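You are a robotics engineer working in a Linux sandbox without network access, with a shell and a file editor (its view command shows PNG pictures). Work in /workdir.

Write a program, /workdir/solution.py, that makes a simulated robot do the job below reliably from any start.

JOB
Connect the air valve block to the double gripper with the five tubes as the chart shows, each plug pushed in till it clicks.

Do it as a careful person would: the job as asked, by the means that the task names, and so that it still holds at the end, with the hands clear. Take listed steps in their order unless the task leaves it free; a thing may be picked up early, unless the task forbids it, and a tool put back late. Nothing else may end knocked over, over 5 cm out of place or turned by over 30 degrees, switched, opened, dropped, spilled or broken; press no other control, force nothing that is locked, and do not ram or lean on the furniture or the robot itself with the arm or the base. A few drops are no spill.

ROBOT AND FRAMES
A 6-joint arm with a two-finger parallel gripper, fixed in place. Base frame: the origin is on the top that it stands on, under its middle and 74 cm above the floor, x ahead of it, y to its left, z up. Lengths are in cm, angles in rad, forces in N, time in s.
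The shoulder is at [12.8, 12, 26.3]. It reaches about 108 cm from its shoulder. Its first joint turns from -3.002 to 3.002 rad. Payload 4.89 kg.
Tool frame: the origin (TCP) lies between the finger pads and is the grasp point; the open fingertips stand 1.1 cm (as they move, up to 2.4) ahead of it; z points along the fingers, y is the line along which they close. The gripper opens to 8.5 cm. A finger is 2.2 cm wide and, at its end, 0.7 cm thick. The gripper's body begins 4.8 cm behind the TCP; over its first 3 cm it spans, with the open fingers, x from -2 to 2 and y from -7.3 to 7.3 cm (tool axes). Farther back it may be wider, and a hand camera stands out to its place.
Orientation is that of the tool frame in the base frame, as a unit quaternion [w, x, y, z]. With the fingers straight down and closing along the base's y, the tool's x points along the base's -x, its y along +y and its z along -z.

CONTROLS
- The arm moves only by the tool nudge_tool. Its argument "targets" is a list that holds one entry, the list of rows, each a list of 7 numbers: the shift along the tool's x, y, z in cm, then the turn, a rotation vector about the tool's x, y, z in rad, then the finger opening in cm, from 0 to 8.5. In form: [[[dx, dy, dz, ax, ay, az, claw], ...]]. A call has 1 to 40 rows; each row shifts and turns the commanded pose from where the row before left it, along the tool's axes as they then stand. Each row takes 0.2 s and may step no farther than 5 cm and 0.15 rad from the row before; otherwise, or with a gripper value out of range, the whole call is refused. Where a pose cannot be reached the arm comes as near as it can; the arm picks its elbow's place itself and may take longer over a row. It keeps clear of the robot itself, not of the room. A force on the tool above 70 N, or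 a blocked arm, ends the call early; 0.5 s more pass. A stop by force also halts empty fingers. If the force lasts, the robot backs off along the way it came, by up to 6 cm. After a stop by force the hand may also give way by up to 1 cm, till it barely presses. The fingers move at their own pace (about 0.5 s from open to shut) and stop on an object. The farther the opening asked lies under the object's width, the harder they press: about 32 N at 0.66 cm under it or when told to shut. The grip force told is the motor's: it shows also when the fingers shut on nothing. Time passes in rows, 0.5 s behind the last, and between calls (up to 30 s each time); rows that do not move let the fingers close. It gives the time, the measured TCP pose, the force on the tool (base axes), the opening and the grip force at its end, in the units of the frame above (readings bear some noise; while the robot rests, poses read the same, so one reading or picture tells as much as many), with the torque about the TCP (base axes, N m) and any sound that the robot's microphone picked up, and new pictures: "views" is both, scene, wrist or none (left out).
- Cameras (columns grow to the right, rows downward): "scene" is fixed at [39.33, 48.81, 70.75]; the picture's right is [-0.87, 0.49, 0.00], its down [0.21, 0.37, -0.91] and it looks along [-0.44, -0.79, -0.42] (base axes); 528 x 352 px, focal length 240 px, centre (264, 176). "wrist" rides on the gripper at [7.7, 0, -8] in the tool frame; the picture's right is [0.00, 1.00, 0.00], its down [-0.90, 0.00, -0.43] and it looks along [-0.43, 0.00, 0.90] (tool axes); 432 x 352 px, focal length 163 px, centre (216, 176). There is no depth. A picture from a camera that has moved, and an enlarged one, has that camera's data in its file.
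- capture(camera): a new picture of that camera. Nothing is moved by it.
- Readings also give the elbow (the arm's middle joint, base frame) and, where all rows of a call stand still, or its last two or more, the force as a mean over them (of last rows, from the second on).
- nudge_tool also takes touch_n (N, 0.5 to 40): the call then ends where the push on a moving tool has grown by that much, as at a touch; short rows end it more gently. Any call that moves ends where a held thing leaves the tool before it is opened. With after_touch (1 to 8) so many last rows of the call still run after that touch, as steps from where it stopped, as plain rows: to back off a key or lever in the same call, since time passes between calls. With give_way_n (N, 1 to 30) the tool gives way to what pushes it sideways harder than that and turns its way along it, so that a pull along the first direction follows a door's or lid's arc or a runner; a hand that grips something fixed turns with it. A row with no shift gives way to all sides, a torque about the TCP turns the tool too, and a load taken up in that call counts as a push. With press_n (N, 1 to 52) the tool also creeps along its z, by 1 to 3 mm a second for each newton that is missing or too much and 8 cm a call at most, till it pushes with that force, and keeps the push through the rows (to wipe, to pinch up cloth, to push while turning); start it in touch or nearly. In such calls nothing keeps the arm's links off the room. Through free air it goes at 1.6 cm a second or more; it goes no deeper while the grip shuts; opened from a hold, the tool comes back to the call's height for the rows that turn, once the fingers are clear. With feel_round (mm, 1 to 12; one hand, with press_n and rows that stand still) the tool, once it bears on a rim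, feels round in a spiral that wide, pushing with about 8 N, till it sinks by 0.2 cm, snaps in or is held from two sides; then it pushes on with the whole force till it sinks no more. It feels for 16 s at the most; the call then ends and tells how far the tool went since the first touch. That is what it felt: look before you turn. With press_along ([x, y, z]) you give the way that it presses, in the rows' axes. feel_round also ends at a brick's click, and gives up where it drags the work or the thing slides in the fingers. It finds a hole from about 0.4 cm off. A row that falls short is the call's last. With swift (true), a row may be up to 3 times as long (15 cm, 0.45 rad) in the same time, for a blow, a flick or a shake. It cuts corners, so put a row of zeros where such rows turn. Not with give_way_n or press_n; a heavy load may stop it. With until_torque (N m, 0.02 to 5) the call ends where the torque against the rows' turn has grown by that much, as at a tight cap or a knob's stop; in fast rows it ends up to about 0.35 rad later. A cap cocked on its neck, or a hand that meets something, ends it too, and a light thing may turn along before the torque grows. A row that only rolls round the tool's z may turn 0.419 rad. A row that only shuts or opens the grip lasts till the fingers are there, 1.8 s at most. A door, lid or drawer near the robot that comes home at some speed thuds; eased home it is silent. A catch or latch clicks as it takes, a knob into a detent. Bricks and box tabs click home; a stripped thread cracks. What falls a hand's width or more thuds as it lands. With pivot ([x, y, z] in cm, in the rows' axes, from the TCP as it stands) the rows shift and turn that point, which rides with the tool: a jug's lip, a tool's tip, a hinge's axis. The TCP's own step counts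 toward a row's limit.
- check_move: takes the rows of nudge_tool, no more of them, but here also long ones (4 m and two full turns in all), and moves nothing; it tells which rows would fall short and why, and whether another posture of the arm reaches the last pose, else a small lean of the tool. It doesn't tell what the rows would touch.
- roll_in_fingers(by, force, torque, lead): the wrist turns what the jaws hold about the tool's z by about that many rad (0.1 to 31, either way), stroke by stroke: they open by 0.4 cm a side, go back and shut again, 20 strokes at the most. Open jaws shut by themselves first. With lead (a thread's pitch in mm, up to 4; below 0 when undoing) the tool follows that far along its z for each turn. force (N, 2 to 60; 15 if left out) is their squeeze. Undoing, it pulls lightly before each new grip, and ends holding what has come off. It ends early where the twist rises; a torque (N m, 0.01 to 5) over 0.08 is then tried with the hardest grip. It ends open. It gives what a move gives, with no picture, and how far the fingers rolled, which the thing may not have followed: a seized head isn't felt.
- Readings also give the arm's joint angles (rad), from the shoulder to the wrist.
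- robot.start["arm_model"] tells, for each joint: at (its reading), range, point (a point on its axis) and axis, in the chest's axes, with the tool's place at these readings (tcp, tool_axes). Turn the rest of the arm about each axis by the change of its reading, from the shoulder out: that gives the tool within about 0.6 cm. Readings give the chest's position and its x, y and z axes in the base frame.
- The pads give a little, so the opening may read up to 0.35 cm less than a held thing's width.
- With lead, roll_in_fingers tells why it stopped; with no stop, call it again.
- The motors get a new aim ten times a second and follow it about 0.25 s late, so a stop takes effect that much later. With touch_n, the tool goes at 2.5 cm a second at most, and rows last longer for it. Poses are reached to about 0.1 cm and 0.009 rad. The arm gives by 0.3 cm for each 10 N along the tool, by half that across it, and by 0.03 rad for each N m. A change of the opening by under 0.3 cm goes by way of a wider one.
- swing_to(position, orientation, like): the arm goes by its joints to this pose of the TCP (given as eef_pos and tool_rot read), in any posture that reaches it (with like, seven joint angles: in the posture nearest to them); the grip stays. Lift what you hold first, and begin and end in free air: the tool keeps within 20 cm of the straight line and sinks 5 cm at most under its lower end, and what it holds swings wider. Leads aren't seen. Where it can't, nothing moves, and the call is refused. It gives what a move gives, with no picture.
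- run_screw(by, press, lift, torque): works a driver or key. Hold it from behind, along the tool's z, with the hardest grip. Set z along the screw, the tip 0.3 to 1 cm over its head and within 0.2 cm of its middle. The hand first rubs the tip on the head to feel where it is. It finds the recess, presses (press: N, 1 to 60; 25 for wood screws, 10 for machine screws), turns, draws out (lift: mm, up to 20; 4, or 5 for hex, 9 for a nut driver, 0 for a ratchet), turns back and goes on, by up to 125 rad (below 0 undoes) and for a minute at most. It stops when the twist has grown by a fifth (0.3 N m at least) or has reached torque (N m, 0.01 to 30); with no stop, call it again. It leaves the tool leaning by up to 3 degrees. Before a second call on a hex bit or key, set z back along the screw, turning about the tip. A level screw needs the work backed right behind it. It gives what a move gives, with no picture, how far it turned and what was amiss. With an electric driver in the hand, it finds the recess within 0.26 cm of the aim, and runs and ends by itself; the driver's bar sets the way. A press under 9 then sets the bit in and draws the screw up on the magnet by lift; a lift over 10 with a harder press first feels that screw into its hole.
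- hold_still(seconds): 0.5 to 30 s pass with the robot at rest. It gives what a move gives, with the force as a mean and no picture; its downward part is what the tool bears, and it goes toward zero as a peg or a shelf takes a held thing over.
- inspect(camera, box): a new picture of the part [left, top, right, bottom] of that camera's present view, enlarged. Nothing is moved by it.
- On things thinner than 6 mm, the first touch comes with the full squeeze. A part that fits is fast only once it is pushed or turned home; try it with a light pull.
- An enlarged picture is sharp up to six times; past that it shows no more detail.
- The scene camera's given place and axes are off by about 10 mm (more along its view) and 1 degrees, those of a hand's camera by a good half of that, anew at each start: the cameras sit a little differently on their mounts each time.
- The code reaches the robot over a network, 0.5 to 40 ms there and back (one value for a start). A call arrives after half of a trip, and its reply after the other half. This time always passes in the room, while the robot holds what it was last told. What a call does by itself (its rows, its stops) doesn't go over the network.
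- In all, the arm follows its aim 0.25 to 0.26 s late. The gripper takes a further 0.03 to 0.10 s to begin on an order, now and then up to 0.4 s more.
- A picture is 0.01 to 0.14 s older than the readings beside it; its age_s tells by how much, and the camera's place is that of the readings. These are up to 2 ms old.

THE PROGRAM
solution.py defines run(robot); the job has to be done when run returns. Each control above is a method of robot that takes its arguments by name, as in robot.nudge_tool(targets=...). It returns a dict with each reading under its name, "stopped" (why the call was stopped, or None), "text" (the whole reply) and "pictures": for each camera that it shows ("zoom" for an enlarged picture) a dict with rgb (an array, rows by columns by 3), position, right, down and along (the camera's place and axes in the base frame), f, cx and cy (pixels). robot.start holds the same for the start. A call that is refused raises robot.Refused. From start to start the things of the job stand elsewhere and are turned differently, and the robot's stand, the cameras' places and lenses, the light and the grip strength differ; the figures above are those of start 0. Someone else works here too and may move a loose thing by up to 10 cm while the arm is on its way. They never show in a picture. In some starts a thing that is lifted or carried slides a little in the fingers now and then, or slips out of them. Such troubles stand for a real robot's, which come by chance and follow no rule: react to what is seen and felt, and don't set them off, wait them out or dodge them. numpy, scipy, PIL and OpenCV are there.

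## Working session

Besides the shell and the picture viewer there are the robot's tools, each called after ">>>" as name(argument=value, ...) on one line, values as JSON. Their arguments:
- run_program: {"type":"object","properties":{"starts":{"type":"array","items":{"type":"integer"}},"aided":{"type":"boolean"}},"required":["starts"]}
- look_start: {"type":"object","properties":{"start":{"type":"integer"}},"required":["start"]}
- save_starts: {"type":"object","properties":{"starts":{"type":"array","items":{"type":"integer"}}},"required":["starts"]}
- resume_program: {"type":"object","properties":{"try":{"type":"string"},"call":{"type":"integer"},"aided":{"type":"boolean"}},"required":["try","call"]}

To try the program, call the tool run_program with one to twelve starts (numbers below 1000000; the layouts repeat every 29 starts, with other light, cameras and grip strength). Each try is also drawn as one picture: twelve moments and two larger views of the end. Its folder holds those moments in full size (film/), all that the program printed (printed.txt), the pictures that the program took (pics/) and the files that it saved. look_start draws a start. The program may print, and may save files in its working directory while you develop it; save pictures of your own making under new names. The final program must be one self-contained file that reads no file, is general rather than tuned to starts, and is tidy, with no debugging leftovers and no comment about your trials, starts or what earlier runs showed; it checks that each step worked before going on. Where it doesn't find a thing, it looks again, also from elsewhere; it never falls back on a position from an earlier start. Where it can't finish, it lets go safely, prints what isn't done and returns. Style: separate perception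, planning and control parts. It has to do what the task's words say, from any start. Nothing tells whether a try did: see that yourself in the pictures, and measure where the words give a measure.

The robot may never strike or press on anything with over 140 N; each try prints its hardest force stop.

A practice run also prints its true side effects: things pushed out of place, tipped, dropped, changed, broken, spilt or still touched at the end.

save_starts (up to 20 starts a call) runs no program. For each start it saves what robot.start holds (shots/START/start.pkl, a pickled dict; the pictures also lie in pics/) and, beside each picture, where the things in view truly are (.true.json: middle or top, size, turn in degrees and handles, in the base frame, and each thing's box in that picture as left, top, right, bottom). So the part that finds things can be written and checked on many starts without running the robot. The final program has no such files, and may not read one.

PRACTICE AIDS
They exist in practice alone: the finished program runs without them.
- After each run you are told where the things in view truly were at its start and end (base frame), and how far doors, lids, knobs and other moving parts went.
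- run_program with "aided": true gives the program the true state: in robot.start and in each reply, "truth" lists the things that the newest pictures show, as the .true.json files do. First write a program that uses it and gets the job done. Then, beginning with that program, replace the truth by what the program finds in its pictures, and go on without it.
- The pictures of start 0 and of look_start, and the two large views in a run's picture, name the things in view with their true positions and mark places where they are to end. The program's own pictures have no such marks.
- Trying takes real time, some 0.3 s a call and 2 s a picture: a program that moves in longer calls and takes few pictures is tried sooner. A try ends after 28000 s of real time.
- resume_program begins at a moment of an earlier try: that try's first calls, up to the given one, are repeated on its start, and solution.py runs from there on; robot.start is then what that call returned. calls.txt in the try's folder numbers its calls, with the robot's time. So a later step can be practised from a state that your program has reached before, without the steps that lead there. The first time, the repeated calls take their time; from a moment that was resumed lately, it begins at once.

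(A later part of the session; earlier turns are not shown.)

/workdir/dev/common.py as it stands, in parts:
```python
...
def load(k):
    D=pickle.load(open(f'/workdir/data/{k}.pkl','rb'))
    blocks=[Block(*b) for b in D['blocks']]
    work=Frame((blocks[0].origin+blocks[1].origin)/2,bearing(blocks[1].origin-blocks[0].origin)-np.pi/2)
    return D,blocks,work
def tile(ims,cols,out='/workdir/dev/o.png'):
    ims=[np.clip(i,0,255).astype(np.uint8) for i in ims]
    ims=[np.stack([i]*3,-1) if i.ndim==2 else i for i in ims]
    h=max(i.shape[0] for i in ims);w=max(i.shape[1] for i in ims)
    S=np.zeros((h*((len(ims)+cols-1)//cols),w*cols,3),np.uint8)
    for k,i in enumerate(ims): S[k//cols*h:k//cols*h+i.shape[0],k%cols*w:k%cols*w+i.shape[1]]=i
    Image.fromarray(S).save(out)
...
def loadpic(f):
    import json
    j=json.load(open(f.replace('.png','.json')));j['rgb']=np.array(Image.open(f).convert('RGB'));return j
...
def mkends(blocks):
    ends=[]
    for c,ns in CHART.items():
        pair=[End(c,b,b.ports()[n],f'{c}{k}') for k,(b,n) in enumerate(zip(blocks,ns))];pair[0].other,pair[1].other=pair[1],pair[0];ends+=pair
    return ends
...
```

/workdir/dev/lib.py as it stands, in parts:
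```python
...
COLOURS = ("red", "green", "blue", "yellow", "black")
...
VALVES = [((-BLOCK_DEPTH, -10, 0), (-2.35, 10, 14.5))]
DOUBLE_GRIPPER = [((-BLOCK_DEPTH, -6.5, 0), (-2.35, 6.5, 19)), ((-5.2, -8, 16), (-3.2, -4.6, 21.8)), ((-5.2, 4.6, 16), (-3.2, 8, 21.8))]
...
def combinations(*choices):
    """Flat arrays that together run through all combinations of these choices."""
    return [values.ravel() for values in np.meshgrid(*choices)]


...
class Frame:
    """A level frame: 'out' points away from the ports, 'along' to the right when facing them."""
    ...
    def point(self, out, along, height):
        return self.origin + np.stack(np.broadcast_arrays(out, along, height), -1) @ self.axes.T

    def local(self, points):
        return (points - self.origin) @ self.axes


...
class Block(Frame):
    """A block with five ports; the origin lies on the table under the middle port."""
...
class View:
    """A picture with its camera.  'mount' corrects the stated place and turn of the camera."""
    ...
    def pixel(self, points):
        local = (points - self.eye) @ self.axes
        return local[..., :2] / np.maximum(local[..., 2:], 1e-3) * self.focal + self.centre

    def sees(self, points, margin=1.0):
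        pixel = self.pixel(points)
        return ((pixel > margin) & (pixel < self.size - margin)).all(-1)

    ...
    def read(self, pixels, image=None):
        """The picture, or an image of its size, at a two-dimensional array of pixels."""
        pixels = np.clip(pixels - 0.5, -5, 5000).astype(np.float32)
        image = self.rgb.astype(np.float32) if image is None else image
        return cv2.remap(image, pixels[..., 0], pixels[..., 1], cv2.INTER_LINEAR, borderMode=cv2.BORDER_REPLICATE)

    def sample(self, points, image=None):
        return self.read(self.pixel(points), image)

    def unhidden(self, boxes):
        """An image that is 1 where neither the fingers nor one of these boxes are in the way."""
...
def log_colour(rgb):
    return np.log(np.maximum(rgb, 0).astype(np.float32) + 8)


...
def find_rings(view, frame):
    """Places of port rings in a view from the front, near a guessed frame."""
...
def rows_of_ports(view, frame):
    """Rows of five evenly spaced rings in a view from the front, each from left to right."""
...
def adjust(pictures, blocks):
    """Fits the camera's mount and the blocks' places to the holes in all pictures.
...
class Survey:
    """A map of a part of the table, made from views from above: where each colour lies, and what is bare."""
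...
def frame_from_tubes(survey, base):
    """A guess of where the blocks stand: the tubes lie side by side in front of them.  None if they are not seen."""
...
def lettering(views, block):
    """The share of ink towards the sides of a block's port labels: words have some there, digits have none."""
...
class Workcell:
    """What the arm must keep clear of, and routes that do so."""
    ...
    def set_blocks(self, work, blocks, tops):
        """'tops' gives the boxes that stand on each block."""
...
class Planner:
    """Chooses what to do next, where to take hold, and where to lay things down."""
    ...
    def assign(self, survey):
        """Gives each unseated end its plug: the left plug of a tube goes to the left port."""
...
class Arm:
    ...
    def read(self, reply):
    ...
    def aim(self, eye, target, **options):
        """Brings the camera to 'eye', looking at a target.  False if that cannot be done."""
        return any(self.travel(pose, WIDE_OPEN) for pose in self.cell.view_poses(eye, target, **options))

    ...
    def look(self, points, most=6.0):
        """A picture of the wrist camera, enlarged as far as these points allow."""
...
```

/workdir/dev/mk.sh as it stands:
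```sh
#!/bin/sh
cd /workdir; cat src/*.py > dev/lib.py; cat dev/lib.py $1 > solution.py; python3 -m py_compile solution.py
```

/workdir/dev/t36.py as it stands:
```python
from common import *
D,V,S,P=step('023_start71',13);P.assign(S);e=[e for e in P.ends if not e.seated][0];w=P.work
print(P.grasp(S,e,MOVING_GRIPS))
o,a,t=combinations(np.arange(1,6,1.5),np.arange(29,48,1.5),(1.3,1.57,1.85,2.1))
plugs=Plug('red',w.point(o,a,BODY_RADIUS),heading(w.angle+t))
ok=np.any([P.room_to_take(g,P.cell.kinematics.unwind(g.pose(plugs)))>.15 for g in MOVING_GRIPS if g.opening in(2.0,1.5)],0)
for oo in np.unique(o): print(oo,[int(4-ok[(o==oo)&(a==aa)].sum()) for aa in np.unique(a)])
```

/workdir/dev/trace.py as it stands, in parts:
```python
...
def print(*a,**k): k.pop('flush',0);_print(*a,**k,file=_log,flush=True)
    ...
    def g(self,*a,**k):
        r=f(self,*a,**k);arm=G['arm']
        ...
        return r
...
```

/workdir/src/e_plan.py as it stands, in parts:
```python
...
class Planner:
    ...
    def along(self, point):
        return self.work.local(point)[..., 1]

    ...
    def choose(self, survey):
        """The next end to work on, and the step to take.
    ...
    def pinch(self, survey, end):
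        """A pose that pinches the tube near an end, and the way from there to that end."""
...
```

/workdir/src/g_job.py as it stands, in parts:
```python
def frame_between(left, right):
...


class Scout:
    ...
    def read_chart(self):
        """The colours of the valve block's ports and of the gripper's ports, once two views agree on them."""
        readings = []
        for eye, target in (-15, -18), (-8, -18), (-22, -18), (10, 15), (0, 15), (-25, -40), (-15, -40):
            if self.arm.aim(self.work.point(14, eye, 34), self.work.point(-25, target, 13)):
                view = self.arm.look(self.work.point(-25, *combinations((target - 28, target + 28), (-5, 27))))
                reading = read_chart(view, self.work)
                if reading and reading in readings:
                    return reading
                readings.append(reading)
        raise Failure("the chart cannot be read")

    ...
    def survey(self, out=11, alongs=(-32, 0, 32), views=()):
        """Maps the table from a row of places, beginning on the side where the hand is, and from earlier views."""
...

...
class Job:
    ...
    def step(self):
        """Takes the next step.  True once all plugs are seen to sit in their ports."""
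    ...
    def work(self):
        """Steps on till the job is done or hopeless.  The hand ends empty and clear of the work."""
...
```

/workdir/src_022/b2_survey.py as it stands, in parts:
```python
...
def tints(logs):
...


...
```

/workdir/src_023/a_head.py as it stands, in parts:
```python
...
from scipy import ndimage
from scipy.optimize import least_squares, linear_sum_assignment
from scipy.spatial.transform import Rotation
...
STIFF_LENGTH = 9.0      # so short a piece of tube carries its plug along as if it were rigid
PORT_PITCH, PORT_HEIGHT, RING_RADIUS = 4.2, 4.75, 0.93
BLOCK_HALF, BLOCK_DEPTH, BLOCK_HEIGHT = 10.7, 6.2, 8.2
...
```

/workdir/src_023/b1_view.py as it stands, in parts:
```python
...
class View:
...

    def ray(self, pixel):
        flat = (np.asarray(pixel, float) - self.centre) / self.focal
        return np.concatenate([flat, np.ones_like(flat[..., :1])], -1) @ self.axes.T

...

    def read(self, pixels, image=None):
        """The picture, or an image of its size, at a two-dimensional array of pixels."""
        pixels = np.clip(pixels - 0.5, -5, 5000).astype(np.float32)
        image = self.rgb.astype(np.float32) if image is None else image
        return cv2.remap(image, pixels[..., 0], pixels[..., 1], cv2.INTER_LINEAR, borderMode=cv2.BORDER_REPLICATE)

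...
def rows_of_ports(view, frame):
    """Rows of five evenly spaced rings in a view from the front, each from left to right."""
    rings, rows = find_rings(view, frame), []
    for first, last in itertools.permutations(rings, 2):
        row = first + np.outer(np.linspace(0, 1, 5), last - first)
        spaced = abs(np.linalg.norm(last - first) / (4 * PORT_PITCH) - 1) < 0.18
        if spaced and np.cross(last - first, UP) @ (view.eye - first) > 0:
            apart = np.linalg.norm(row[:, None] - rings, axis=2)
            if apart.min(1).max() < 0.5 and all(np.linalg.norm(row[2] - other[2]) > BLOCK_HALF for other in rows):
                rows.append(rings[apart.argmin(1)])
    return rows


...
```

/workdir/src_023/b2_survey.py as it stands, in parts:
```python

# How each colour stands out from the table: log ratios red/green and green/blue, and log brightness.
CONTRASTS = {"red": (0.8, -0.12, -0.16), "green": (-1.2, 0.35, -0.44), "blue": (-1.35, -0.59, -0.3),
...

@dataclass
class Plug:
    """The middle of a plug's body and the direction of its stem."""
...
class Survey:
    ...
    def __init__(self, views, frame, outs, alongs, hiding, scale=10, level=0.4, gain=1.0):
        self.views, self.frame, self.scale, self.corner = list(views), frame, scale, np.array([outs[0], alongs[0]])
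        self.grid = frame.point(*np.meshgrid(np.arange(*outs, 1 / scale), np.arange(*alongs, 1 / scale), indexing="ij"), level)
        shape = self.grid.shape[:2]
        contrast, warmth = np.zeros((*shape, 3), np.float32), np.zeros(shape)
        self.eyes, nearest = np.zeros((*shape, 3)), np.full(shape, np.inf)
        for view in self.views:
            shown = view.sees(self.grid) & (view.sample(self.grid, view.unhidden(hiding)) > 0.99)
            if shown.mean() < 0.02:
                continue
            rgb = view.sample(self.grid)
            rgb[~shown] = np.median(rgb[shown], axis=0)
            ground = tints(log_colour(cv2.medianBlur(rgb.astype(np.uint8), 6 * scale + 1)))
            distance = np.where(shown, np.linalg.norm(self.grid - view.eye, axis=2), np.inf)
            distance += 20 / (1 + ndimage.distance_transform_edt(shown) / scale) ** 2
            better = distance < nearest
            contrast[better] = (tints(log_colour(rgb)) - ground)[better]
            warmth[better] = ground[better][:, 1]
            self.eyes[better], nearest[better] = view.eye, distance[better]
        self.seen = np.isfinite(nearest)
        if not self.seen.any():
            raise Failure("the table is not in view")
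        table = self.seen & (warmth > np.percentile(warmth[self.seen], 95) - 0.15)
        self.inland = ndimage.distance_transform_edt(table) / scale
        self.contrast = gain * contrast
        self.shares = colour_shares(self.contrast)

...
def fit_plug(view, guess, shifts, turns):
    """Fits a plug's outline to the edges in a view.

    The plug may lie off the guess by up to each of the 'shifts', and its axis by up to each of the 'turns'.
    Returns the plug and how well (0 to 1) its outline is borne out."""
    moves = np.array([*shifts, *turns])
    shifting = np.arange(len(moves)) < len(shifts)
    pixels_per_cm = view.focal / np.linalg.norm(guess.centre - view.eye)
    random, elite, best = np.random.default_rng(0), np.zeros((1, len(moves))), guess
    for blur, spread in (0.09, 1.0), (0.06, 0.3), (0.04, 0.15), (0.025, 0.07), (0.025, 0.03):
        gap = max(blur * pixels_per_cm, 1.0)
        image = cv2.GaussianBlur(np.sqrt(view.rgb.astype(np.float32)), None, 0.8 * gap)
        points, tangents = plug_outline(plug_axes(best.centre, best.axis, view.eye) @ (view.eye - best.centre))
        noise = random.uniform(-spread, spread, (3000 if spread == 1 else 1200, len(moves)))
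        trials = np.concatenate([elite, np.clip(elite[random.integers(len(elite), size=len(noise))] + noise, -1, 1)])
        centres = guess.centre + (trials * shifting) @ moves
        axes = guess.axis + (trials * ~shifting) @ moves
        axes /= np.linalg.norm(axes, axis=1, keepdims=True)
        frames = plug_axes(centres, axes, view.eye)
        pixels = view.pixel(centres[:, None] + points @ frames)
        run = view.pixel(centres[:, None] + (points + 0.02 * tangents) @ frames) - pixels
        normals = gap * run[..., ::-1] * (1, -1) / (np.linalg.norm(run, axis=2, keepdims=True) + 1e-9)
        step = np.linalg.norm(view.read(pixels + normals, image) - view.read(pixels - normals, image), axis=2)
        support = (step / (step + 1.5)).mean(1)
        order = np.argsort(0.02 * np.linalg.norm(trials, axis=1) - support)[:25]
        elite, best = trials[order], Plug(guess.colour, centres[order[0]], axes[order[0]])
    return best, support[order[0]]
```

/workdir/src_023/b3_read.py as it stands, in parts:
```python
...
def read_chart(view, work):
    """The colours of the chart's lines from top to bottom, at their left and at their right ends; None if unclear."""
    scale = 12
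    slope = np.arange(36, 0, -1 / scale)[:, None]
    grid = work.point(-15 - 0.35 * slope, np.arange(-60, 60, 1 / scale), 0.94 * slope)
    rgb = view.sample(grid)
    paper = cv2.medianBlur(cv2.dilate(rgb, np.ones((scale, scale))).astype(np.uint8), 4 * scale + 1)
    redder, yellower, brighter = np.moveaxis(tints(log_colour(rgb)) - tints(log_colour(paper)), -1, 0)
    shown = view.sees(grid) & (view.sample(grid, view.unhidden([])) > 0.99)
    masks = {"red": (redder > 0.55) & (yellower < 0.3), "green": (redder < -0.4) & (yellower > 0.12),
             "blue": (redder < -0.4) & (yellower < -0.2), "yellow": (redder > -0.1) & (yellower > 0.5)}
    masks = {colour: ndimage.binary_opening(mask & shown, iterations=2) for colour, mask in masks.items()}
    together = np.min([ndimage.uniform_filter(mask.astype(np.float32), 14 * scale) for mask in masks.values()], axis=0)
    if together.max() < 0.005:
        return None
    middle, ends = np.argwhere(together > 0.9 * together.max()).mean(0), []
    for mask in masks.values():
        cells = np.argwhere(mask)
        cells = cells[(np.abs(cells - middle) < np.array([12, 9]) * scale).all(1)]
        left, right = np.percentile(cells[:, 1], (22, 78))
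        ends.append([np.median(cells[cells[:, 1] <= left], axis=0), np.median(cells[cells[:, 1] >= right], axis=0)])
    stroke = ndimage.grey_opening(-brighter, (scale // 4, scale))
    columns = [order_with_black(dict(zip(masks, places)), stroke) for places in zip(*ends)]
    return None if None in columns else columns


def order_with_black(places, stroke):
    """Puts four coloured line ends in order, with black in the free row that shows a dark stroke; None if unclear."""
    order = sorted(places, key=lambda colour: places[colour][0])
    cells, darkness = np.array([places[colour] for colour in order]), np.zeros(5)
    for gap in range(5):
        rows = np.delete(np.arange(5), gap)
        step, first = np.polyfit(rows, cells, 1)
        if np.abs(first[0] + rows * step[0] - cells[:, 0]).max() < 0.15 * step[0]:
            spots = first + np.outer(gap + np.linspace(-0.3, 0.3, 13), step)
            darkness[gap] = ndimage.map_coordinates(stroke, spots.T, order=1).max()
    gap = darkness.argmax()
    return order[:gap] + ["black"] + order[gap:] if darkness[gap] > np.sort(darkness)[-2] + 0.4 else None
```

```bash
cd /workdir; python3 - <<'E'
p='src/b2_survey.py';s=open(p).read()
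old=s[s.index('# How each colour stands out'):s.index('@dataclass\nclass Plug')]
new='''# How each colour stands out from its ground: log ratios red/green and green/blue, and log brightness.
ON_TABLE = {"red": (0.8, -0.12, -0.16), "green": (-1.2, 0.35, -0.44), "blue": (-1.35, -0.59, -0.3),
            "yellow": (0.12, 0.73, 0.1), "black": (-0.5, -0.2, -0.75)}
ON_PAPER = {"red": (0.65, 0.03, -0.6), "green": (-0.7, 0.32, -0.68), "blue": (-0.75, -0.32, -0.52),
            "yellow": (0.12, 0.7, -0.33), "black": (-0.3, -0.05, -1.1)}


def colour_shares(contrast, looks):
    """For each tube colour, how fully (0 to 1) a contrast against the ground shows it."""
    weights = np.array([1.0, 1.4, 0.7], np.float32)
    patterns = np.array([looks[colour] for colour in COLOURS], np.float32) * weights
    lengths = np.linalg.norm(patterns, axis=1)
    reach = (contrast * weights) @ (patterns.T / lengths)
    shares = np.clip((reach / lengths - 0.3) / 0.35, 0, 1) * (reach == reach.max(-1, keepdims=True))
    return {colour: shares[..., n] for n, colour in enumerate(COLOURS)}


'''
s=s.replace(old,new).replace('colour_shares(self.contrast)','colour_shares(self.contrast, ON_TABLE)');open(p,'w').write(s)
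p='src/b3_read.py';s=open(p).read()
old=s[s.index('    redder, yellower, brighter = np.moveaxis'):s.index('def order_with_black')]
new='''    contrast = tints(log_colour(rgb)) - tints(log_colour(paper))
    shown = view.sees(grid) & (view.sample(grid, view.unhidden([])) > 0.99)
    masks = {colour: ndimage.binary_opening((share > 0) & shown)
             for colour, share in colour_shares(contrast, ON_PAPER).items() if colour != "black"}
    together = np.min([ndimage.uniform_filter(mask.astype(np.float32), 14 * scale) for mask in masks.values()], axis=0)
    if together.max() < 0.005:
        return None
    middle, ends = np.argwhere(together > 0.9 * together.max()).mean(0), []
    for mask in masks.values():
        cells = np.argwhere(mask)
        cells = cells[(np.abs(cells - middle) < np.array([11, 9]) * scale).all(1)]
        if len(cells) < scale ** 2:
            return None
        left, right = np.percentile(cells[:, 1], (22, 78))
        ends.append([np.median(cells[cells[:, 1] <= left], axis=0), np.median(cells[cells[:, 1] >= right], axis=0)])
    beyond = np.array(ends) + np.array([[0, -3], [0, 3]]) * scale
    if not ndimage.map_coordinates(shown, beyond.reshape(-1, 2).T, order=0).all():
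        return None
    stroke = ndimage.grey_opening(-contrast[..., 2], (scale // 4, scale))
    columns = [order_with_black(dict(zip(masks, places)), stroke) for places in zip(*ends)]
    return None if None in columns else columns


'''
s=s.replace(old,new);open(p,'w').write(s)
E
sh dev/mk.sh; cd dev; cat > t39.py <<'E'
from common import *
from multiprocessing import Pool
cv2.setNumThreads(1)
C=pickle.load(open('/workdir/data/charts.pkl','rb'))
GOOD=[['blue','red','green','yellow','black'],['red','blue','yellow','black','green']]
DEG=[(0,1,(1,1,1),0),(1.0,.7,(1.1,1,.88),3),(1.4,1.25,(.9,1,1.1),4),(.8,.5,(1,1,1),4)]
def one(run):
    o,a,F=C[run];work=Frame(o,a);out=[];rng=np.random.default_rng(1)
    for blur,gain,cast,noise in DEG:
        s=''
        for f in F:
            p=loadpic(f);im=p['rgb'].astype(np.float32)
            if blur: im=cv2.GaussianBlur(im,None,blur)
            p['rgb']=np.clip(im*gain*np.array(cast)+rng.normal(0,noise,im.shape),0,255).astype(np.uint8)
            r=read_chart(View(p),work);s+='.' if r==GOOD else '?' if r is None else 'X'
        out.append(s)
    return run,out
if __name__=='__main__':
    for run,out in Pool(2).map(one,list(C)):
        if any(c!='.' for c in ''.join(out)): print(run,out)
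E
time python3 t39.py
```

```text
021_start12 ['..', '..', '?.', '..']
021_start13 ['...', '...', '?.?', '...']
022_start12 ['..', '..', '?.', '..']
022_start39 ['...???', '...???', '...???', '...???']
022_start47 ['..', '.?', '.?', '..']
023_start58 ['...???', '...???', '?..???', '...???']
023_start63 ['...', '...', '?..', '...']
023_start69 ['..', '..', '.?', '..']
025_start87 ['...????', '...????', '?..????', '...????']
025_start92 ['..', '..', '?.', '..']
real	3m28.189s
user	5m31.182s
sys	0m33.425s
```

```bash
cd /workdir; python3 - <<'E'
p='src/g_job.py';s=open(p).read()
old=s[s.index('        for eye, target in (-15, -18)'):s.index('                reading = read_chart(view')]
new='''        for eye, target, half in ((-15, -18, 28), (-8, -18, 28), (-22, -22, 21), (-12, -14, 21), (-18, -18, 21),
                                  (10, 15, 28), (0, 15, 28), (-25, -40, 28), (-15, -40, 28)):
            if self.arm.aim(self.work.point(14, eye, 34), self.work.point(-25, target, 13)):
                view = self.arm.look(self.work.point(-25, *combinations((target - half, target + half), (-5, 27))))
'''
s=s.replace(old,new);open(p,'w').write(s)
E
sh dev/mk.sh; cd dev; cat > t40.py <<'E'
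from common import *
import re,os
from multiprocessing import Pool
cv2.setNumThreads(1)
DEG=[(0,1,(1,1,1),0),(.8,.7,(1.1,1,.88),3),(.8,1.2,(.9,1,1.1),3)]
def deg(p,d,rng):
    blur,gain,cast,noise=d;im=p['rgb'].astype(np.float32)
    if blur: im=cv2.GaussianBlur(im,None,blur)
    return {**p,'rgb':np.clip(im*gain*np.array(cast)+rng.normal(0,noise,im.shape),0,255).astype(np.uint8)}
def one(run):
    t=open(f'/workdir/runs/{run}/trace.txt').read();rng=np.random.default_rng(0)
    m=re.search(r'\[(\d+) \d+s\] measure_blocks  -> \[(.*?)\] (\S+) \[(.*?)\] (\S+)',t);g=re.search(r'\[(\d+) \d+s\] find_tubes  -> \[(.*?)\] (\S+)',t)
    c0,c1=int(g.group(1)),int(m.group(1));guess=Frame(np.array([*map(float,g.group(2).split()),0]),float(g.group(3)))
    B=[Block(np.array([*map(float,m.group(i).split()),0]),float(m.group(i+1))) for i in (2,4)];work=frame_between(*B)
    L=[int(l.split()[0]) for l in open(f'/workdir/runs/{run}/calls.txt') if 'inspect' in l]
    F=sorted(glob.glob(f'/workdir/runs/{run}/pics/*_zoom.png'),key=lambda f:int(f.split('/')[-1].split('_')[0]))
    T=[loadpic(p) for c,p in zip(L,F) if c<=c0];M=[loadpic(p) for c,p in zip(L,F) if c0<c<=c1];out=[]
    try: D=step(run,1)[0]
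    except Exception: D=None
    for d in DEG:
        s='n%d/%d'%(len(T),len(M))
        if D:
            cell=Workcell(D['start']);cell.set_blocks(work,B,[VALVES,DOUBLE_GRIPPER]);base=cell.kinematics.base
            f=frame_from_tubes(Survey([View(deg(p,d,rng),on_hand=False) for p in T[:4]],cell.stand,(-110,110),(-110,110),[],scale=5,gain=2.0),base)
            s+=' S' if f else ' s-'
            f=frame_from_tubes(Survey([View(deg(p,d,rng)) for p in T[-2:]],guess,(-25,45),(-60,60),[],scale=6,gain=1.5),base)
            s+='T' if f else 't-'
        P=[deg(p,d,rng) for p in M];blocks=[]
        for p in P[:-4]:
            for b in map(block_at,rows_of_ports(View(p),guess)):
                if all(np.linalg.norm(b.origin-k.origin)>16 for k in blocks): blocks.append(b)
        s+=' b%d'%len(blocks)
        if len(blocks)==2:
            blocks.sort(key=lambda b:b.origin@guess.along);fit,mount,err=adjust(P[-4:],blocks);ink=[lettering([View(p,mount) for p in P[-4:]],b) for b in fit]
            s+=' ok%d e%.2f ink%.2f/%.2f d%.2f'%(sum(len(e)>=8 and e.max()<.07 for e in err),max(e.max() if len(e) else 9 for e in err),*ink,max(np.linalg.norm(a.origin-b.origin) for a,b in zip(fit,B)))
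        if D:
            S=Survey([View(deg(p,d,rng),D['mount']) for p in D['pics']],work,(-10,27),(-54,54),cell.hiding);Pl=Planner(cell,work,mkends(B));Pl.assign(S)
            c=np.array([e.plug.centre if e.plug else [np.nan]*3 for e in Pl.ends])
            if d is DEG[0]: c0_=c
            s+=' p%d'%np.sum(np.linalg.norm(c-c0_,axis=1)<.5)
        out.append(s)
    return run,out
if __name__=='__main__':
    runs=[r.split('/')[-1] for r in sorted(glob.glob('/workdir/runs/02[35]_*'))]+['022_start39','022_start12','022_start47']
    for run,out in Pool(2).imap(one,runs): print(run[4:],' | '.join(out),flush=True)
E
time timeout 570 python3 t40.py
```

```text
start58 n6/6 ST b2 ok4 e0.02 ink0.00/0.29 d0.01 p10 | n6/6 ST b2 ok4 e0.02 ink0.00/0.28 d0.01 p10 | n6/6 ST b2 ok4 e0.02 ink0.00/0.30 d0.01 p10
start59 n6/6 ST b2 ok4 e0.03 ink0.00/0.33 d0.00 p10 | n6/6 ST b2 ok4 e0.03 ink0.00/0.31 d0.01 p10 | n6/6 ST b2 ok4 e0.03 ink0.00/0.32 d0.00 p10
start60 n6/6 ST b2 ok4 e0.01 ink0.00/0.34 d0.00 p10 | n6/6 ST b2 ok4 e0.01 ink0.00/0.38 d0.01 p10 | n6/6 ST b2 ok4 e0.01 ink0.00/0.37 d0.01 p10
start63 n6/6 ST b2 ok4 e0.01 ink0.00/0.32 d0.00 p10 | n6/6 ST b2 ok4 e0.01 ink0.00/0.28 d0.01 p10 | n6/6 ST b2 ok4 e0.01 ink0.00/0.30 d0.01 p10
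start65 n6/6 ST b2 ok4 e0.01 ink0.00/0.32 d0.01 p10 | n6/6 ST b2 ok4 e0.01 ink0.00/0.32 d0.00 p10 | n6/6 ST b2 ok4 e0.01 ink0.00/0.32 d0.01 p10
start66 n6/6 ST b2 ok4 e0.01 ink0.00/0.32 d0.00 p10 | n6/6 s-T b2 ok4 e0.01 ink0.00/0.31 d0.00 p10 | n6/6 ST b2 ok4 e0.01 ink0.00/0.31 d0.01 p10
start69 n6/6 ST b2 ok4 e0.01 ink0.00/0.32 d0.01 p10 | n6/6 ST b2 ok4 e0.02 ink0.00/0.29 d0.01 p10 | n6/6 ST b2 ok4 e0.01 ink0.00/0.28 d0.01 p10
start71 n6/6 ST b2 ok4 e0.01 ink0.00/0.32 d0.01 p10 | n6/6 ST b2 ok4 e0.01 ink0.00/0.33 d0.01 p10 | n6/6 ST b2 ok4 e0.01 ink0.00/0.34 d0.01 p10
start73 n6/6 ST b2 ok4 e0.01 ink0.00/0.39 d0.00 p10 | n6/6 ST b2 ok4 e0.01 ink0.00/0.42 d0.01 p10 | n6/6 ST b2 ok4 e0.01 ink0.00/0.42 d0.00 p10
start74 n6/6 ST b2 ok4 e0.01 ink0.00/0.31 d0.01 p10 | n6/6 ST b2 ok4 e0.01 ink0.00/0.33 d0.01 p10 | n6/6 ST b2 ok4 e0.01 ink0.00/0.34 d0.01 p10
start75 n6/6 ST b2 ok4 e0.01 ink0.00/0.35 d0.00 p10 | n6/6 ST b2 ok4 e0.01 ink0.00/0.39 d0.00 p10 | n6/6 ST b2 ok4 e0.01 ink0.00/0.39 d0.00 p10
start90 n6/7 ST b2 ok4 e0.01 ink0.00/0.35 d0.00 p10 | n6/7 ST b2 ok4 e0.01 ink0.00/0.39 d0.00 p10 | n6/7 ST b2 ok4 e0.01 ink0.00/0.39 d0.00 p10
start100 n6/6 ST b2 ok4 e0.01 ink0.00/0.36 d0.00 p10 | n6/6 ST b2 ok4 e0.01 ink0.00/0.41 d0.01 p10 | n6/6 ST b2 ok4 e0.01 ink0.00/0.38 d0.00 p9
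start102 n6/6 ST b2 ok4 e0.01 ink0.00/0.35 d0.01 p10 | n6/6 ST b2 ok4 e0.01 ink0.00/0.39 d0.01 p10 | n6/6 ST b2 ok4 e0.01 ink0.00/0.40 d0.01 p10
start87 n6/6 b2 ok4 e0.02 ink0.00/0.31 d0.00 | n6/6 b2 ok4 e0.02 ink0.00/0.27 d0.00 | n6/6 b2 ok4 e0.02 ink0.00/0.29 d0.01
start88 n6/6 ST b2 ok4 e0.01 ink0.00/0.34 d0.00 p10 | n6/6 ST b2 ok4 e0.01 ink0.00/0.33 d0.00 p10 | n6/6 ST b2 ok4 e0.01 ink0.00/0.34 d0.00 p10
start89 n6/6 ST b2 ok2 e9.00 ink0.12/0.29 d1.58 p10 | n6/6 ST b2 ok4 e0.03 ink0.00/0.33 d0.00 p10 | n6/6 ST b2 ok2 e9.00 ink0.10/0.30 d1.61 p10
start91 n6/6 ST b2 ok4 e0.04 ink0.00/0.34 d0.00 p10 | n6/6 s-T b2 ok4 e0.05 ink0.00/0.33 d0.00 p10 | n6/6 ST b2 ok4 e0.04 ink0.00/0.34 d0.00 p10
real	9m30.020s
user	0m0.960s
sys	0m0.121s
```

```bash
cd /workdir/dev; pkill -f t40.py; cat > t41.py <<'E'
from common import *
import re
run='025_start89'
t=open(f'/workdir/runs/{run}/trace.txt').read()
m=re.search(r'\[(\d+) \d+s\] measure_blocks  -> \[(.*?)\] (\S+) \[(.*?)\] (\S+)',t);g=re.search(r'\[(\d+) \d+s\] find_tubes  -> \[(.*?)\] (\S+)',t)
c0,c1=int(g.group(1)),int(m.group(1));guess=Frame(np.array([*map(float,g.group(2).split()),0]),float(g.group(3)))
B=[Block(np.array([*map(float,m.group(i).split()),0]),float(m.group(i+1))) for i in (2,4)];work=frame_between(*B);print(B,guess)
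L=[int(l.split()[0]) for l in open(f'/workdir/runs/{run}/calls.txt') if 'inspect' in l]
F=sorted(glob.glob(f'/workdir/runs/{run}/pics/*_zoom.png'),key=lambda f:int(f.split('/')[-1].split('_')[0]))
P=[loadpic(p) for c,p in zip(L,F) if c0<c<=c1];blocks=[]
for p in P[:-4]:
    for b in map(block_at,rows_of_ports(View(p),guess)):
        print(b)
        if all(np.linalg.norm(b.origin-k.origin)>16 for k in blocks): blocks.append(b)
blocks.sort(key=lambda b:b.origin@guess.along);ims=[]
for p in P[-4:]:
    v=View(p);im=v.rgb.copy();print('pic',[work.local(r)[:,:2].T for r in rows_of_ports(v,blocks[0])],len(find_rings(v,blocks[0])))
    for u in v.pixel(find_rings(v,blocks[0])): cv2.circle(im,tuple(map(int,u)),3,(255,0,255),-1)
    ims.append(im)
print(adjust(P[-4:],blocks));tile(ims,2)
E
python3 t41.py
```

```text
[Block(origin=array([ 24.6 , -63.99,   0.  ]), angle=0.001, port_height=4.75), Block(origin=array([ 24.56, -33.97,   0.  ]), angle=-0.003, port_height=4.75)] Frame(origin=array([ 22.69, -48.32,   0.  ]), angle=0.051)
Block(origin=array([ 26.39, -63.  ,   0.  ]), angle=np.float64(0.028447433349695374), port_height=4.75)
Block(origin=array([ 26.55, -33.63,   0.  ]), angle=np.float64(0.02878143467328074), port_height=4.75)
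pic [] 5
pic [] 5
pic [array([[ 1.84,  1.72,  1.61,  1.5 ,  1.38],
       [ 7.49, 11.61, 15.86, 19.98, 24.36]])] 5
pic [array([[  1.92,   1.81,   1.7 ,   1.58,   1.46],
       [-23.4 , -19.27, -15.03, -10.78,  -6.4 ]])] 5
([Block(origin=array([ 26.15, -64.31,   0.  ]), angle=np.float64(0.00666620964574796), port_height=np.float64(4.750467097591804)), Block(origin=array([ 26.1, -33.6,   0. ]), angle=np.float64(0.002557340970104519), port_height=np.float64(4.750467097591804))], array([ 0.13, -0.14,  0.18, -0.01,  0.01,  0.02]), [array([], dtype=float64), array([], dtype=float64), array([0.  , 0.  , 0.01, 0.  , 0.01, 0.  , 0.  , 0.  , 0.01, 0.01]), array([0.  , 0.  , 0.  , 0.  , 0.  , 0.  , 0.  , 0.  , 0.  , 0.01])])
```

View /workdir/dev/o.png

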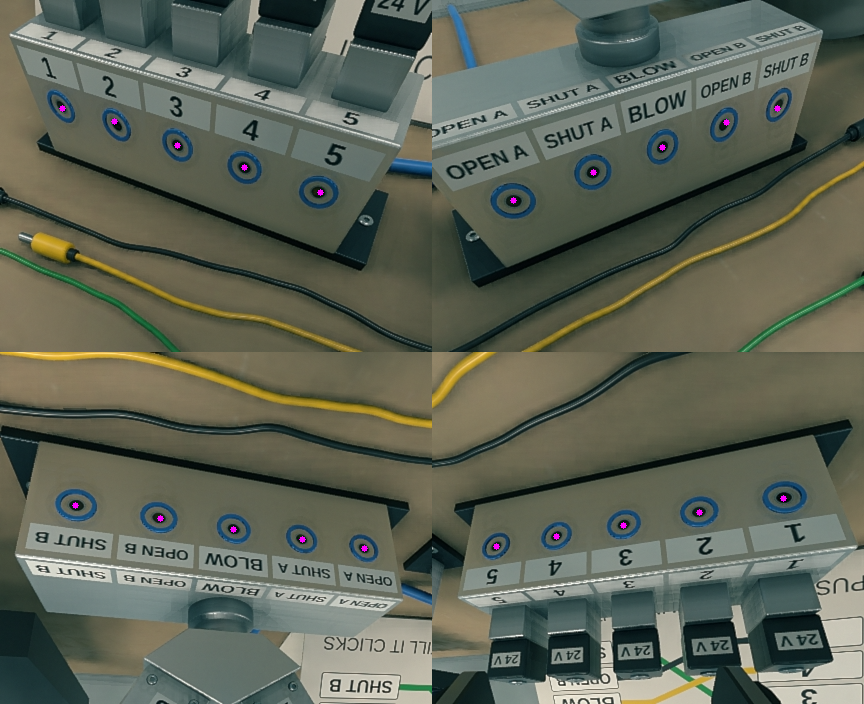

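```bash
cd /workdir/dev; cat > t42.py <<'E'
from common import *
import re,os
from multiprocessing import Pool
cv2.setNumThreads(1)
def one(run):
    t=open(f'/workdir/runs/{run}/trace.txt').read()
    m=re.search(r'\[(\d+) \d+s\] measure_blocks  -> \[(.*?)\] (\S+) \[(.*?)\] (\S+)',t);g=re.search(r'\[(\d+) \d+s\] find_tubes  -> \[(.*?)\] (\S+)',t)
    c0,c1=int(g.group(1)),int(m.group(1))
    B=[Block(np.array([*map(float,m.group(i).split()),0]),float(m.group(i+1))) for i in (2,4)]
    L=[int(l.split()[0]) for l in open(f'/workdir/runs/{run}/calls.txt') if 'inspect' in l]
    F=sorted(glob.glob(f'/workdir/runs/{run}/pics/*_zoom.png'),key=lambda f:int(f.split('/')[-1].split('_')[0]))
    out=[]
    for p in [loadpic(p) for c,p in zip(L,F) if c0<c<=c1]:
        rings=find_rings(View(p),B[0]);best=(9,0,len(rings))
        for a,b in itertools.combinations(rings,2):
            r=np.linalg.norm(a-b)/16.8
            if abs(r-1)<.35:
                d=np.linalg.norm((a+np.outer(np.linspace(0,1,5),b-a))[:,None]-rings,axis=2).min(1).max()
                best=min(best,(d,r,len(rings)))
        out.append(best)
    return run,out
if __name__=='__main__':
    runs=[r.split('/')[-1] for r in sorted(glob.glob('/workdir/runs/02[1235]_*')) if os.path.exists(r+'/calls.txt') and os.path.exists(r+'/trace.txt')]
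    A=[]
    for run,out in Pool(2).imap(one,runs):
        A+=out
        if any(d>.38 or abs(r-1)>.13 for d,r,n in out): print(run,['%.2f %.2f n%d'%o for o in out],flush=True)
    A=np.array(A);print(len(A),np.percentile(A,(0,5,50,95,100),axis=0))
E
time timeout 570 python3 t42.py
```

```text
021_start0 ['0.07 1.03 n7', '0.06 1.03 n5', '0.36 1.08 n7', '0.18 1.13 n7', '0.13 1.03 n5', '0.10 1.05 n6']
021_start16 ['0.09 0.99 n11', '0.06 0.98 n5', '0.31 1.01 n5', '0.59 1.01 n5', '0.06 0.98 n5', '0.32 1.00 n5']
021_start30 ['2.13 0.76 n7', '0.13 1.00 n5', '0.09 1.00 n6', '0.13 1.01 n5', '0.27 1.04 n5', '0.56 1.03 n5', '0.09 1.00 n5', '0.06 1.03 n6']
021_start48 ['0.11 1.02 n9', '0.10 1.02 n5', '0.06 1.07 n6', '0.54 1.09 n5', '0.07 1.02 n5', '0.28 1.01 n5']
021_start5 ['2.00 0.74 n6', '2.06 0.74 n4', '0.06 0.99 n6', '0.06 0.99 n5', '0.38 1.09 n5', '0.80 1.15 n6', '0.06 1.00 n5', '0.06 1.00 n5']
022_start30 ['2.06 0.75 n6', '0.00 1.01 n5', '0.12 1.01 n6', '0.09 1.00 n7', '0.39 1.03 n5', '0.31 1.04 n5', '0.09 1.00 n5', '0.23 1.03 n6']
022_start42 ['0.13 1.01 n10', '0.07 1.00 n5', '0.29 1.01 n7', '0.27 1.02 n7', '0.11 1.00 n5', '0.45 1.04 n6']
022_start43 ['0.06 0.96 n5', '0.11 0.97 n5', '0.31 1.03 n5', '0.71 1.09 n5', '0.00 0.95 n5', '0.11 0.94 n5']
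023_start90 ['0.31 1.03 n7', '2.19 0.78 n5', '0.13 1.03 n7', '0.00 0.98 n12', '0.14 0.98 n7', '0.06 1.06 n6', '0.36 1.09 n6']
025_start100 ['0.14 1.00 n6', '0.06 1.00 n5', '0.25 1.00 n7', '0.38 1.00 n5', '0.13 0.99 n5', '0.33 1.01 n6']
025_start102 ['0.07 1.00 n5', '0.09 1.00 n5', '0.10 0.97 n8', '0.42 0.95 n6', '0.09 0.99 n5', '0.07 1.00 n5']
025_start89 ['0.14 1.00 n5', '0.14 1.00 n5', '0.90 1.11 n5', '0.80 1.15 n5', '0.20 0.99 n5', '0.24 1.02 n5']
025_start91 ['0.13 0.97 n6', '0.06 0.98 n5', '0.13 1.03 n5', '0.61 1.04 n6', '0.18 0.98 n5', '0.18 0.97 n5']
025_start96 ['0.06 1.01 n5', '0.06 1.01 n5', '0.47 1.07 n6', '0.31 1.09 n5', '0.12 1.03 n5', '0.24 1.06 n5']
025_start97 ['0.10 1.00 n6', '0.09 1.01 n5', '0.10 0.92 n5', '1.88 0.68 n4', '0.07 1.00 n5', '0.24 0.97 n5']
295 [[ 0.    0.68  4.  ]
 [ 0.06  0.94  5.  ]
 [ 0.13  1.    5.  ]
 [ 0.46  1.07  7.3 ]
 [ 2.19  1.15 12.  ]]
real	4m13.681s
user	8m3.368s
sys	0m8.147s
```

```bash
cd /workdir; sed -i 's/(4 \* PORT_PITCH) - 1) < 0.18/(4 * PORT_PITCH) - 1) < 0.2/; s/apart.min(1).max() < 0.5 and/apart.min(1).max() < 1.1 and/' src/b1_view.py; sh dev/mk.sh; cd dev; python3 - <<'E'
s=open('t40.py').read()
s=s.replace("try: D=step(run,1)[0]\n    except Exception: D=None","D=None").replace("for d in DEG:","for d in DEG[:1]:")
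s=s.replace("runs=[r.split('/')[-1] for r in sorted(glob.glob('/workdir/runs/02[35]_*'))]+['022_start39','022_start12','022_start47']","runs=[r.split('/')[-1] for r in sorted(glob.glob('/workdir/runs/02[1235]_*')) if os.path.exists(r+'/calls.txt') and os.path.exists(r+'/trace.txt')]")
s=s.replace("print(run[4:],' | '.join(out),flush=True)","print(*((run,*out,'\\n') if 'ok4' not in out[0] or not re.search(r'd0.0[012]',out[0]) else '.'),end='',flush=True)")
open('t43.py','w').write(s)
E
time timeout 570 python3 t43.py
```

```text
................................................
real	4m26.504s
user	8m31.647s
sys	0m7.022s
```

```bash
cd /workdir; sed -i 's/from scipy.optimize import least_squares, linear_sum_assignment/from scipy.optimize import least_squares/' src/a_head.py; sh dev/mk.sh; python3 - <<'E'
import ast,re,collections
s=open('solution.py').read();t=ast.parse(s)
names=set()
for n in ast.walk(t):
    if isinstance(n,(ast.FunctionDef,ast.ClassDef)): names.add(n.name)
    elif isinstance(n,ast.Name) and isinstance(n.ctx,ast.Store): names.add(n.id)
    elif isinstance(n,ast.Attribute) and isinstance(n.ctx,ast.Store): names.add(n.attr)
    elif isinstance(n,ast.alias): names.add(n.asname or n.name)
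loads=collections.Counter([n.id for n in ast.walk(t) if isinstance(n,ast.Name) and isinstance(n.ctx,ast.Load)]+[n.attr for n in ast.walk(t) if isinstance(n,ast.Attribute) and isinstance(n.ctx,ast.Load)])
print('never read:',sorted(n for n in names if not loads[n]))
for f in ast.walk(t):
    if isinstance(f,ast.FunctionDef):
        L={n.id for n in ast.walk(f) if isinstance(n,ast.Name) and isinstance(n.ctx,ast.Load)};S={n.id for n in ast.walk(f) if isinstance(n,ast.Name) and isinstance(n.ctx,ast.Store)}|{a.arg for a in f.args.args}
        u=S-L-{'_','self'}
        if u: print(f.name,u)
print(max(map(len,s.splitlines())),sum(len(l)>130 for l in s.splitlines()),len(s.splitlines()))
print([l.strip() for l in s.splitlines() if re.search(r'start ?\d|trial|debug|truth|run[s ]',l)])
E
cp -r src src_026
```

```text
never read: ['RING_RADIUS', '_', '__init__', 'connect', 'drag', 'on_level']
143 10 1603
['"""Flat arrays that together run through all combinations of these choices."""', 'trials = np.array(list(itertools.product(steps, steps, np.arange(0, 2 * np.pi, np.pi / 18))))', 'places, angles = peak + trials[:, :2], trials[:, 2]', 'trials = np.concatenate([elite, np.clip(elite[random.integers(len(elite), size=len(noise))] + noise, -1, 1)])', 'centres = guess.centre + (trials * shifting) @ moves', 'axes = guess.axis + (trials * ~shifting) @ moves', 'run = view.pixel(centres[:, None] + (points + 0.02 * tangents) @ frames) - pixels', 'order = np.argsort(0.02 * np.linalg.norm(trials, axis=1) - support)[:25]', 'elite, best = trials[order], Plug(guess.colour, centres[order[0]], axes[order[0]])']
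```

```bash
cd /workdir; python3 - <<'E'
import re
p='src/a_head.py';s=open(p).read()
s=s.replace('PORT_PITCH, PORT_HEIGHT, RING_RADIUS = 4.2, 4.75, 0.93','PORT_PITCH, PORT_HEIGHT = 4.2, 4.75');open(p,'w').write(s)
p='src/b1_view.py';s=open(p).read()
s=s.replace(s[s.index('    def ray(self'):s.index('    def read(self')],'');open(p,'w').write(s)
p='src/b2_survey.py';s=open(p).read()
s=re.sub(r'\btrials\b','samples',s);s=s.replace('run = view.pixel','edge = view.pixel').replace('gap * run[..., ::-1] * (1, -1) / (np.linalg.norm(run,','gap * edge[..., ::-1] * (1, -1) / (np.linalg.norm(edge,');open(p,'w').write(s)
E
sh dev/mk.sh; grep -n "\.ray(\|on_level\|RING_RADIUS" solution.py; grep -n "edge\b" src/b2_survey.py; awk 'length>130{print FILENAME":"FNR": "$0}' src/*.py
```

```text
188:        edge = view.pixel(centres[:, None] + (points + 0.02 * tangents) @ frames) - pixels
189:        normals = gap * edge[..., ::-1] * (1, -1) / (np.linalg.norm(edge, axis=2, keepdims=True) + 1e-9)
src/a_head.py:31: DOUBLE_GRIPPER = [((-BLOCK_DEPTH, -6.5, 0), (-2.35, 6.5, 19)), ((-5.2, -8, 16), (-3.2, -4.6, 21.8)), ((-5.2, 4.6, 16), (-3.2, 8, 21.8))]
src/b2_survey.py:129:         crest = share > np.maximum(0.85 * ndimage.maximum_filter(share, self.scale // 2 * 2 + 1), 0.5 if colour == "black" else 0.25)
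src/b2_survey.py:156:     hidden = np.any([(rays[..., 0] > low + 0.03) & (rays[..., 0] < high - 0.03) & (np.hypot(rays[..., 1], rays[..., 2]) < radius - 0.05)
src/e_plan.py:116:             ends = sorted((end for end in self.ends if end.colour == colour and not end.seated), key=lambda end: self.along(end.port))
src/e_plan.py:125:         if any(end.block.local(plug.centre)[0] < 0.3 and abs(end.block.local(plug.centre)[1]) < BLOCK_HALF + 3 for end in self.ends):
src/e_plan.py:150:         return end.colour != other.colour and near.sum() > 0.3 * survey.scale ** 2 and np.linalg.norm(end.plug.centre - other.plug.centre) < 22
src/e_plan.py:300:         cost = 0.15 * length[n] + 6 * (length[n] > STIFF_LENGTH) + 2 * np.abs(skew) + 3 * np.abs(lean) + 8 * np.maximum(0.6 - room, 0)
src/g_job.py:19:                 return self.arm.look(frame.point(*combinations(out + np.array([-1, 1]) * reach[0], along + np.array([-1, 1]) * reach[1]), 0))
src/g_job.py:49:         for along, out, height in (-15, 27, 25), (15, 27, 25), (0, 30, 28), (-28, 24, 27), (28, 24, 27), (-12, 22, 28), (12, 22, 28):
src/g_job.py:128:             if not any(self.arm.aim(block.point(*eye), block.point(0, 0, PORT_HEIGHT), sides=(1, -1)) for eye in ((15, 0, 24), (19, 0, 28))):
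```

```bash
cd /workdir; python3 - <<'E'
def rep(p,a,b):
    s=open(p).read();assert s.count(a)==1,(p,a);open(p,'w').write(s.replace(a,b))
rep('src/a_head.py','(-2.35, 6.5, 19)), ((-5.2, -8, 16)','(-2.35, 6.5, 19)),\n                  ((-5.2, -8, 16)')
rep('src/b2_survey.py','''        crest = share > np.maximum(0.85 * ndimage.maximum_filter(share, self.scale // 2 * 2 + 1), 0.5 if colour == "black" else 0.25)''',
'''        least = 0.5 if colour == "black" else 0.25
        crest = share > np.maximum(0.85 * ndimage.maximum_filter(share, self.scale // 2 * 2 + 1), least)''')
rep('src/b2_survey.py','''    hidden = np.any([(rays[..., 0] > low + 0.03) & (rays[..., 0] < high - 0.03) & (np.hypot(rays[..., 1], rays[..., 2]) < radius - 0.05)''',
'''    ahead, off_axis = rays[..., 0], np.hypot(rays[..., 1], rays[..., 2])
    hidden = np.any([(ahead > low + 0.03) & (ahead < high - 0.03) & (off_axis < radius - 0.05)''')
rep('src/e_plan.py','''            ends = sorted((end for end in self.ends if end.colour == colour and not end.seated), key=lambda end: self.along(end.port))''',
'''            ends = [end for end in self.ends if end.colour == colour and not end.seated]
            ends.sort(key=lambda end: self.along(end.port))''')
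rep('src/e_plan.py','''        if any(end.block.local(plug.centre)[0] < 0.3 and abs(end.block.local(plug.centre)[1]) < BLOCK_HALF + 3 for end in self.ends):''',
'''        places = (end.block.local(plug.centre) for end in self.ends)
        if any(out < 0.3 and abs(along) < BLOCK_HALF + 3 for out, along, _ in places):''')
rep('src/e_plan.py','''        return end.colour != other.colour and near.sum() > 0.3 * survey.scale ** 2 and np.linalg.norm(end.plug.centre - other.plug.centre) < 22''',
'''        apart = np.linalg.norm(end.plug.centre - other.plug.centre)
        return end.colour != other.colour and near.sum() > 0.3 * survey.scale ** 2 and apart < 22''')
rep('src/e_plan.py',''' + 3 * np.abs(lean) + 8 * np.maximum(0.6 - room, 0)''',''' + 3 * np.abs(lean)
        cost += 8 * np.maximum(0.6 - room, 0)''')
rep('src/g_job.py','''                return self.arm.look(frame.point(*combinations(out + np.array([-1, 1]) * reach[0], along + np.array([-1, 1]) * reach[1]), 0))''',
'''                corners = combinations((out - reach[0], out + reach[0]), (along - reach[1], along + reach[1]))
                return self.arm.look(frame.point(*corners, 0))''')
rep('src/g_job.py','''        for along, out, height in (-15, 27, 25), (15, 27, 25), (0, 30, 28), (-28, 24, 27), (28, 24, 27), (-12, 22, 28), (12, 22, 28):''',
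'''        for along, out, height in ((-15, 27, 25), (15, 27, 25), (0, 30, 28), (-28, 24, 27), (28, 24, 27),
                                   (-12, 22, 28), (12, 22, 28)):''')
rep('src/g_job.py','''block.point(0, 0, PORT_HEIGHT), sides=(1, -1)) for eye''','''block.point(0, 0, PORT_HEIGHT)) for eye''')
E
sh dev/mk.sh; cd dev; python3 t36.py; python3 - <<'E'
from common import *
D,V,S,P=step('023_start71',15);P.assign(S);e=[e for e in P.ends if not e.seated][0];print(P.choose(S)[1],P.pinch(S,e)[0],fit_plug(V[0] if V[0].sees(e.plug.centre) else V[2],e.plug,[.3*e.plug.axis],[.2*e.plug.across])[1])
E
cd ..; rm -rf src_026; cp -r src src_026; md5sum solution.py; tail -5 solution.py
```

```text
(Grip(side=1, rake=0.38, place=0, roll=-0.3, depth=0.26, opening=2.6), array([24.5 ,  6.3 ,  2.96, -0.26,  0.38, -0.3 ]))
1.0 [2, 0, 0, 1, 1, 2, 3, 3, 4, 4, 3, 3, 1]
2.5 [0, 0, 0, 0, 0, 1, 1, 2, 1, 1, 1, 0, 0]
4.0 [0, 0, 0, 0, 0, 0, 0, 0, 0, 0, 0, 0, 0]
5.5 [0, 0, 0, 0, 0, 0, 0, 0, 0, 0, 0, 0, 0]
move [38.93  2.29  2.71 -3.16 -0.3   0.  ] 0.63792574
1c11393702eb9930e0044844245ac24c  solution.py
        job.work()
    for end in job.open_ends():
        print(f"Not done: the {end.colour} tube is not connected to {end.name}.")
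    if not job.open_ends():
        print("All five tubes are connected.")
```

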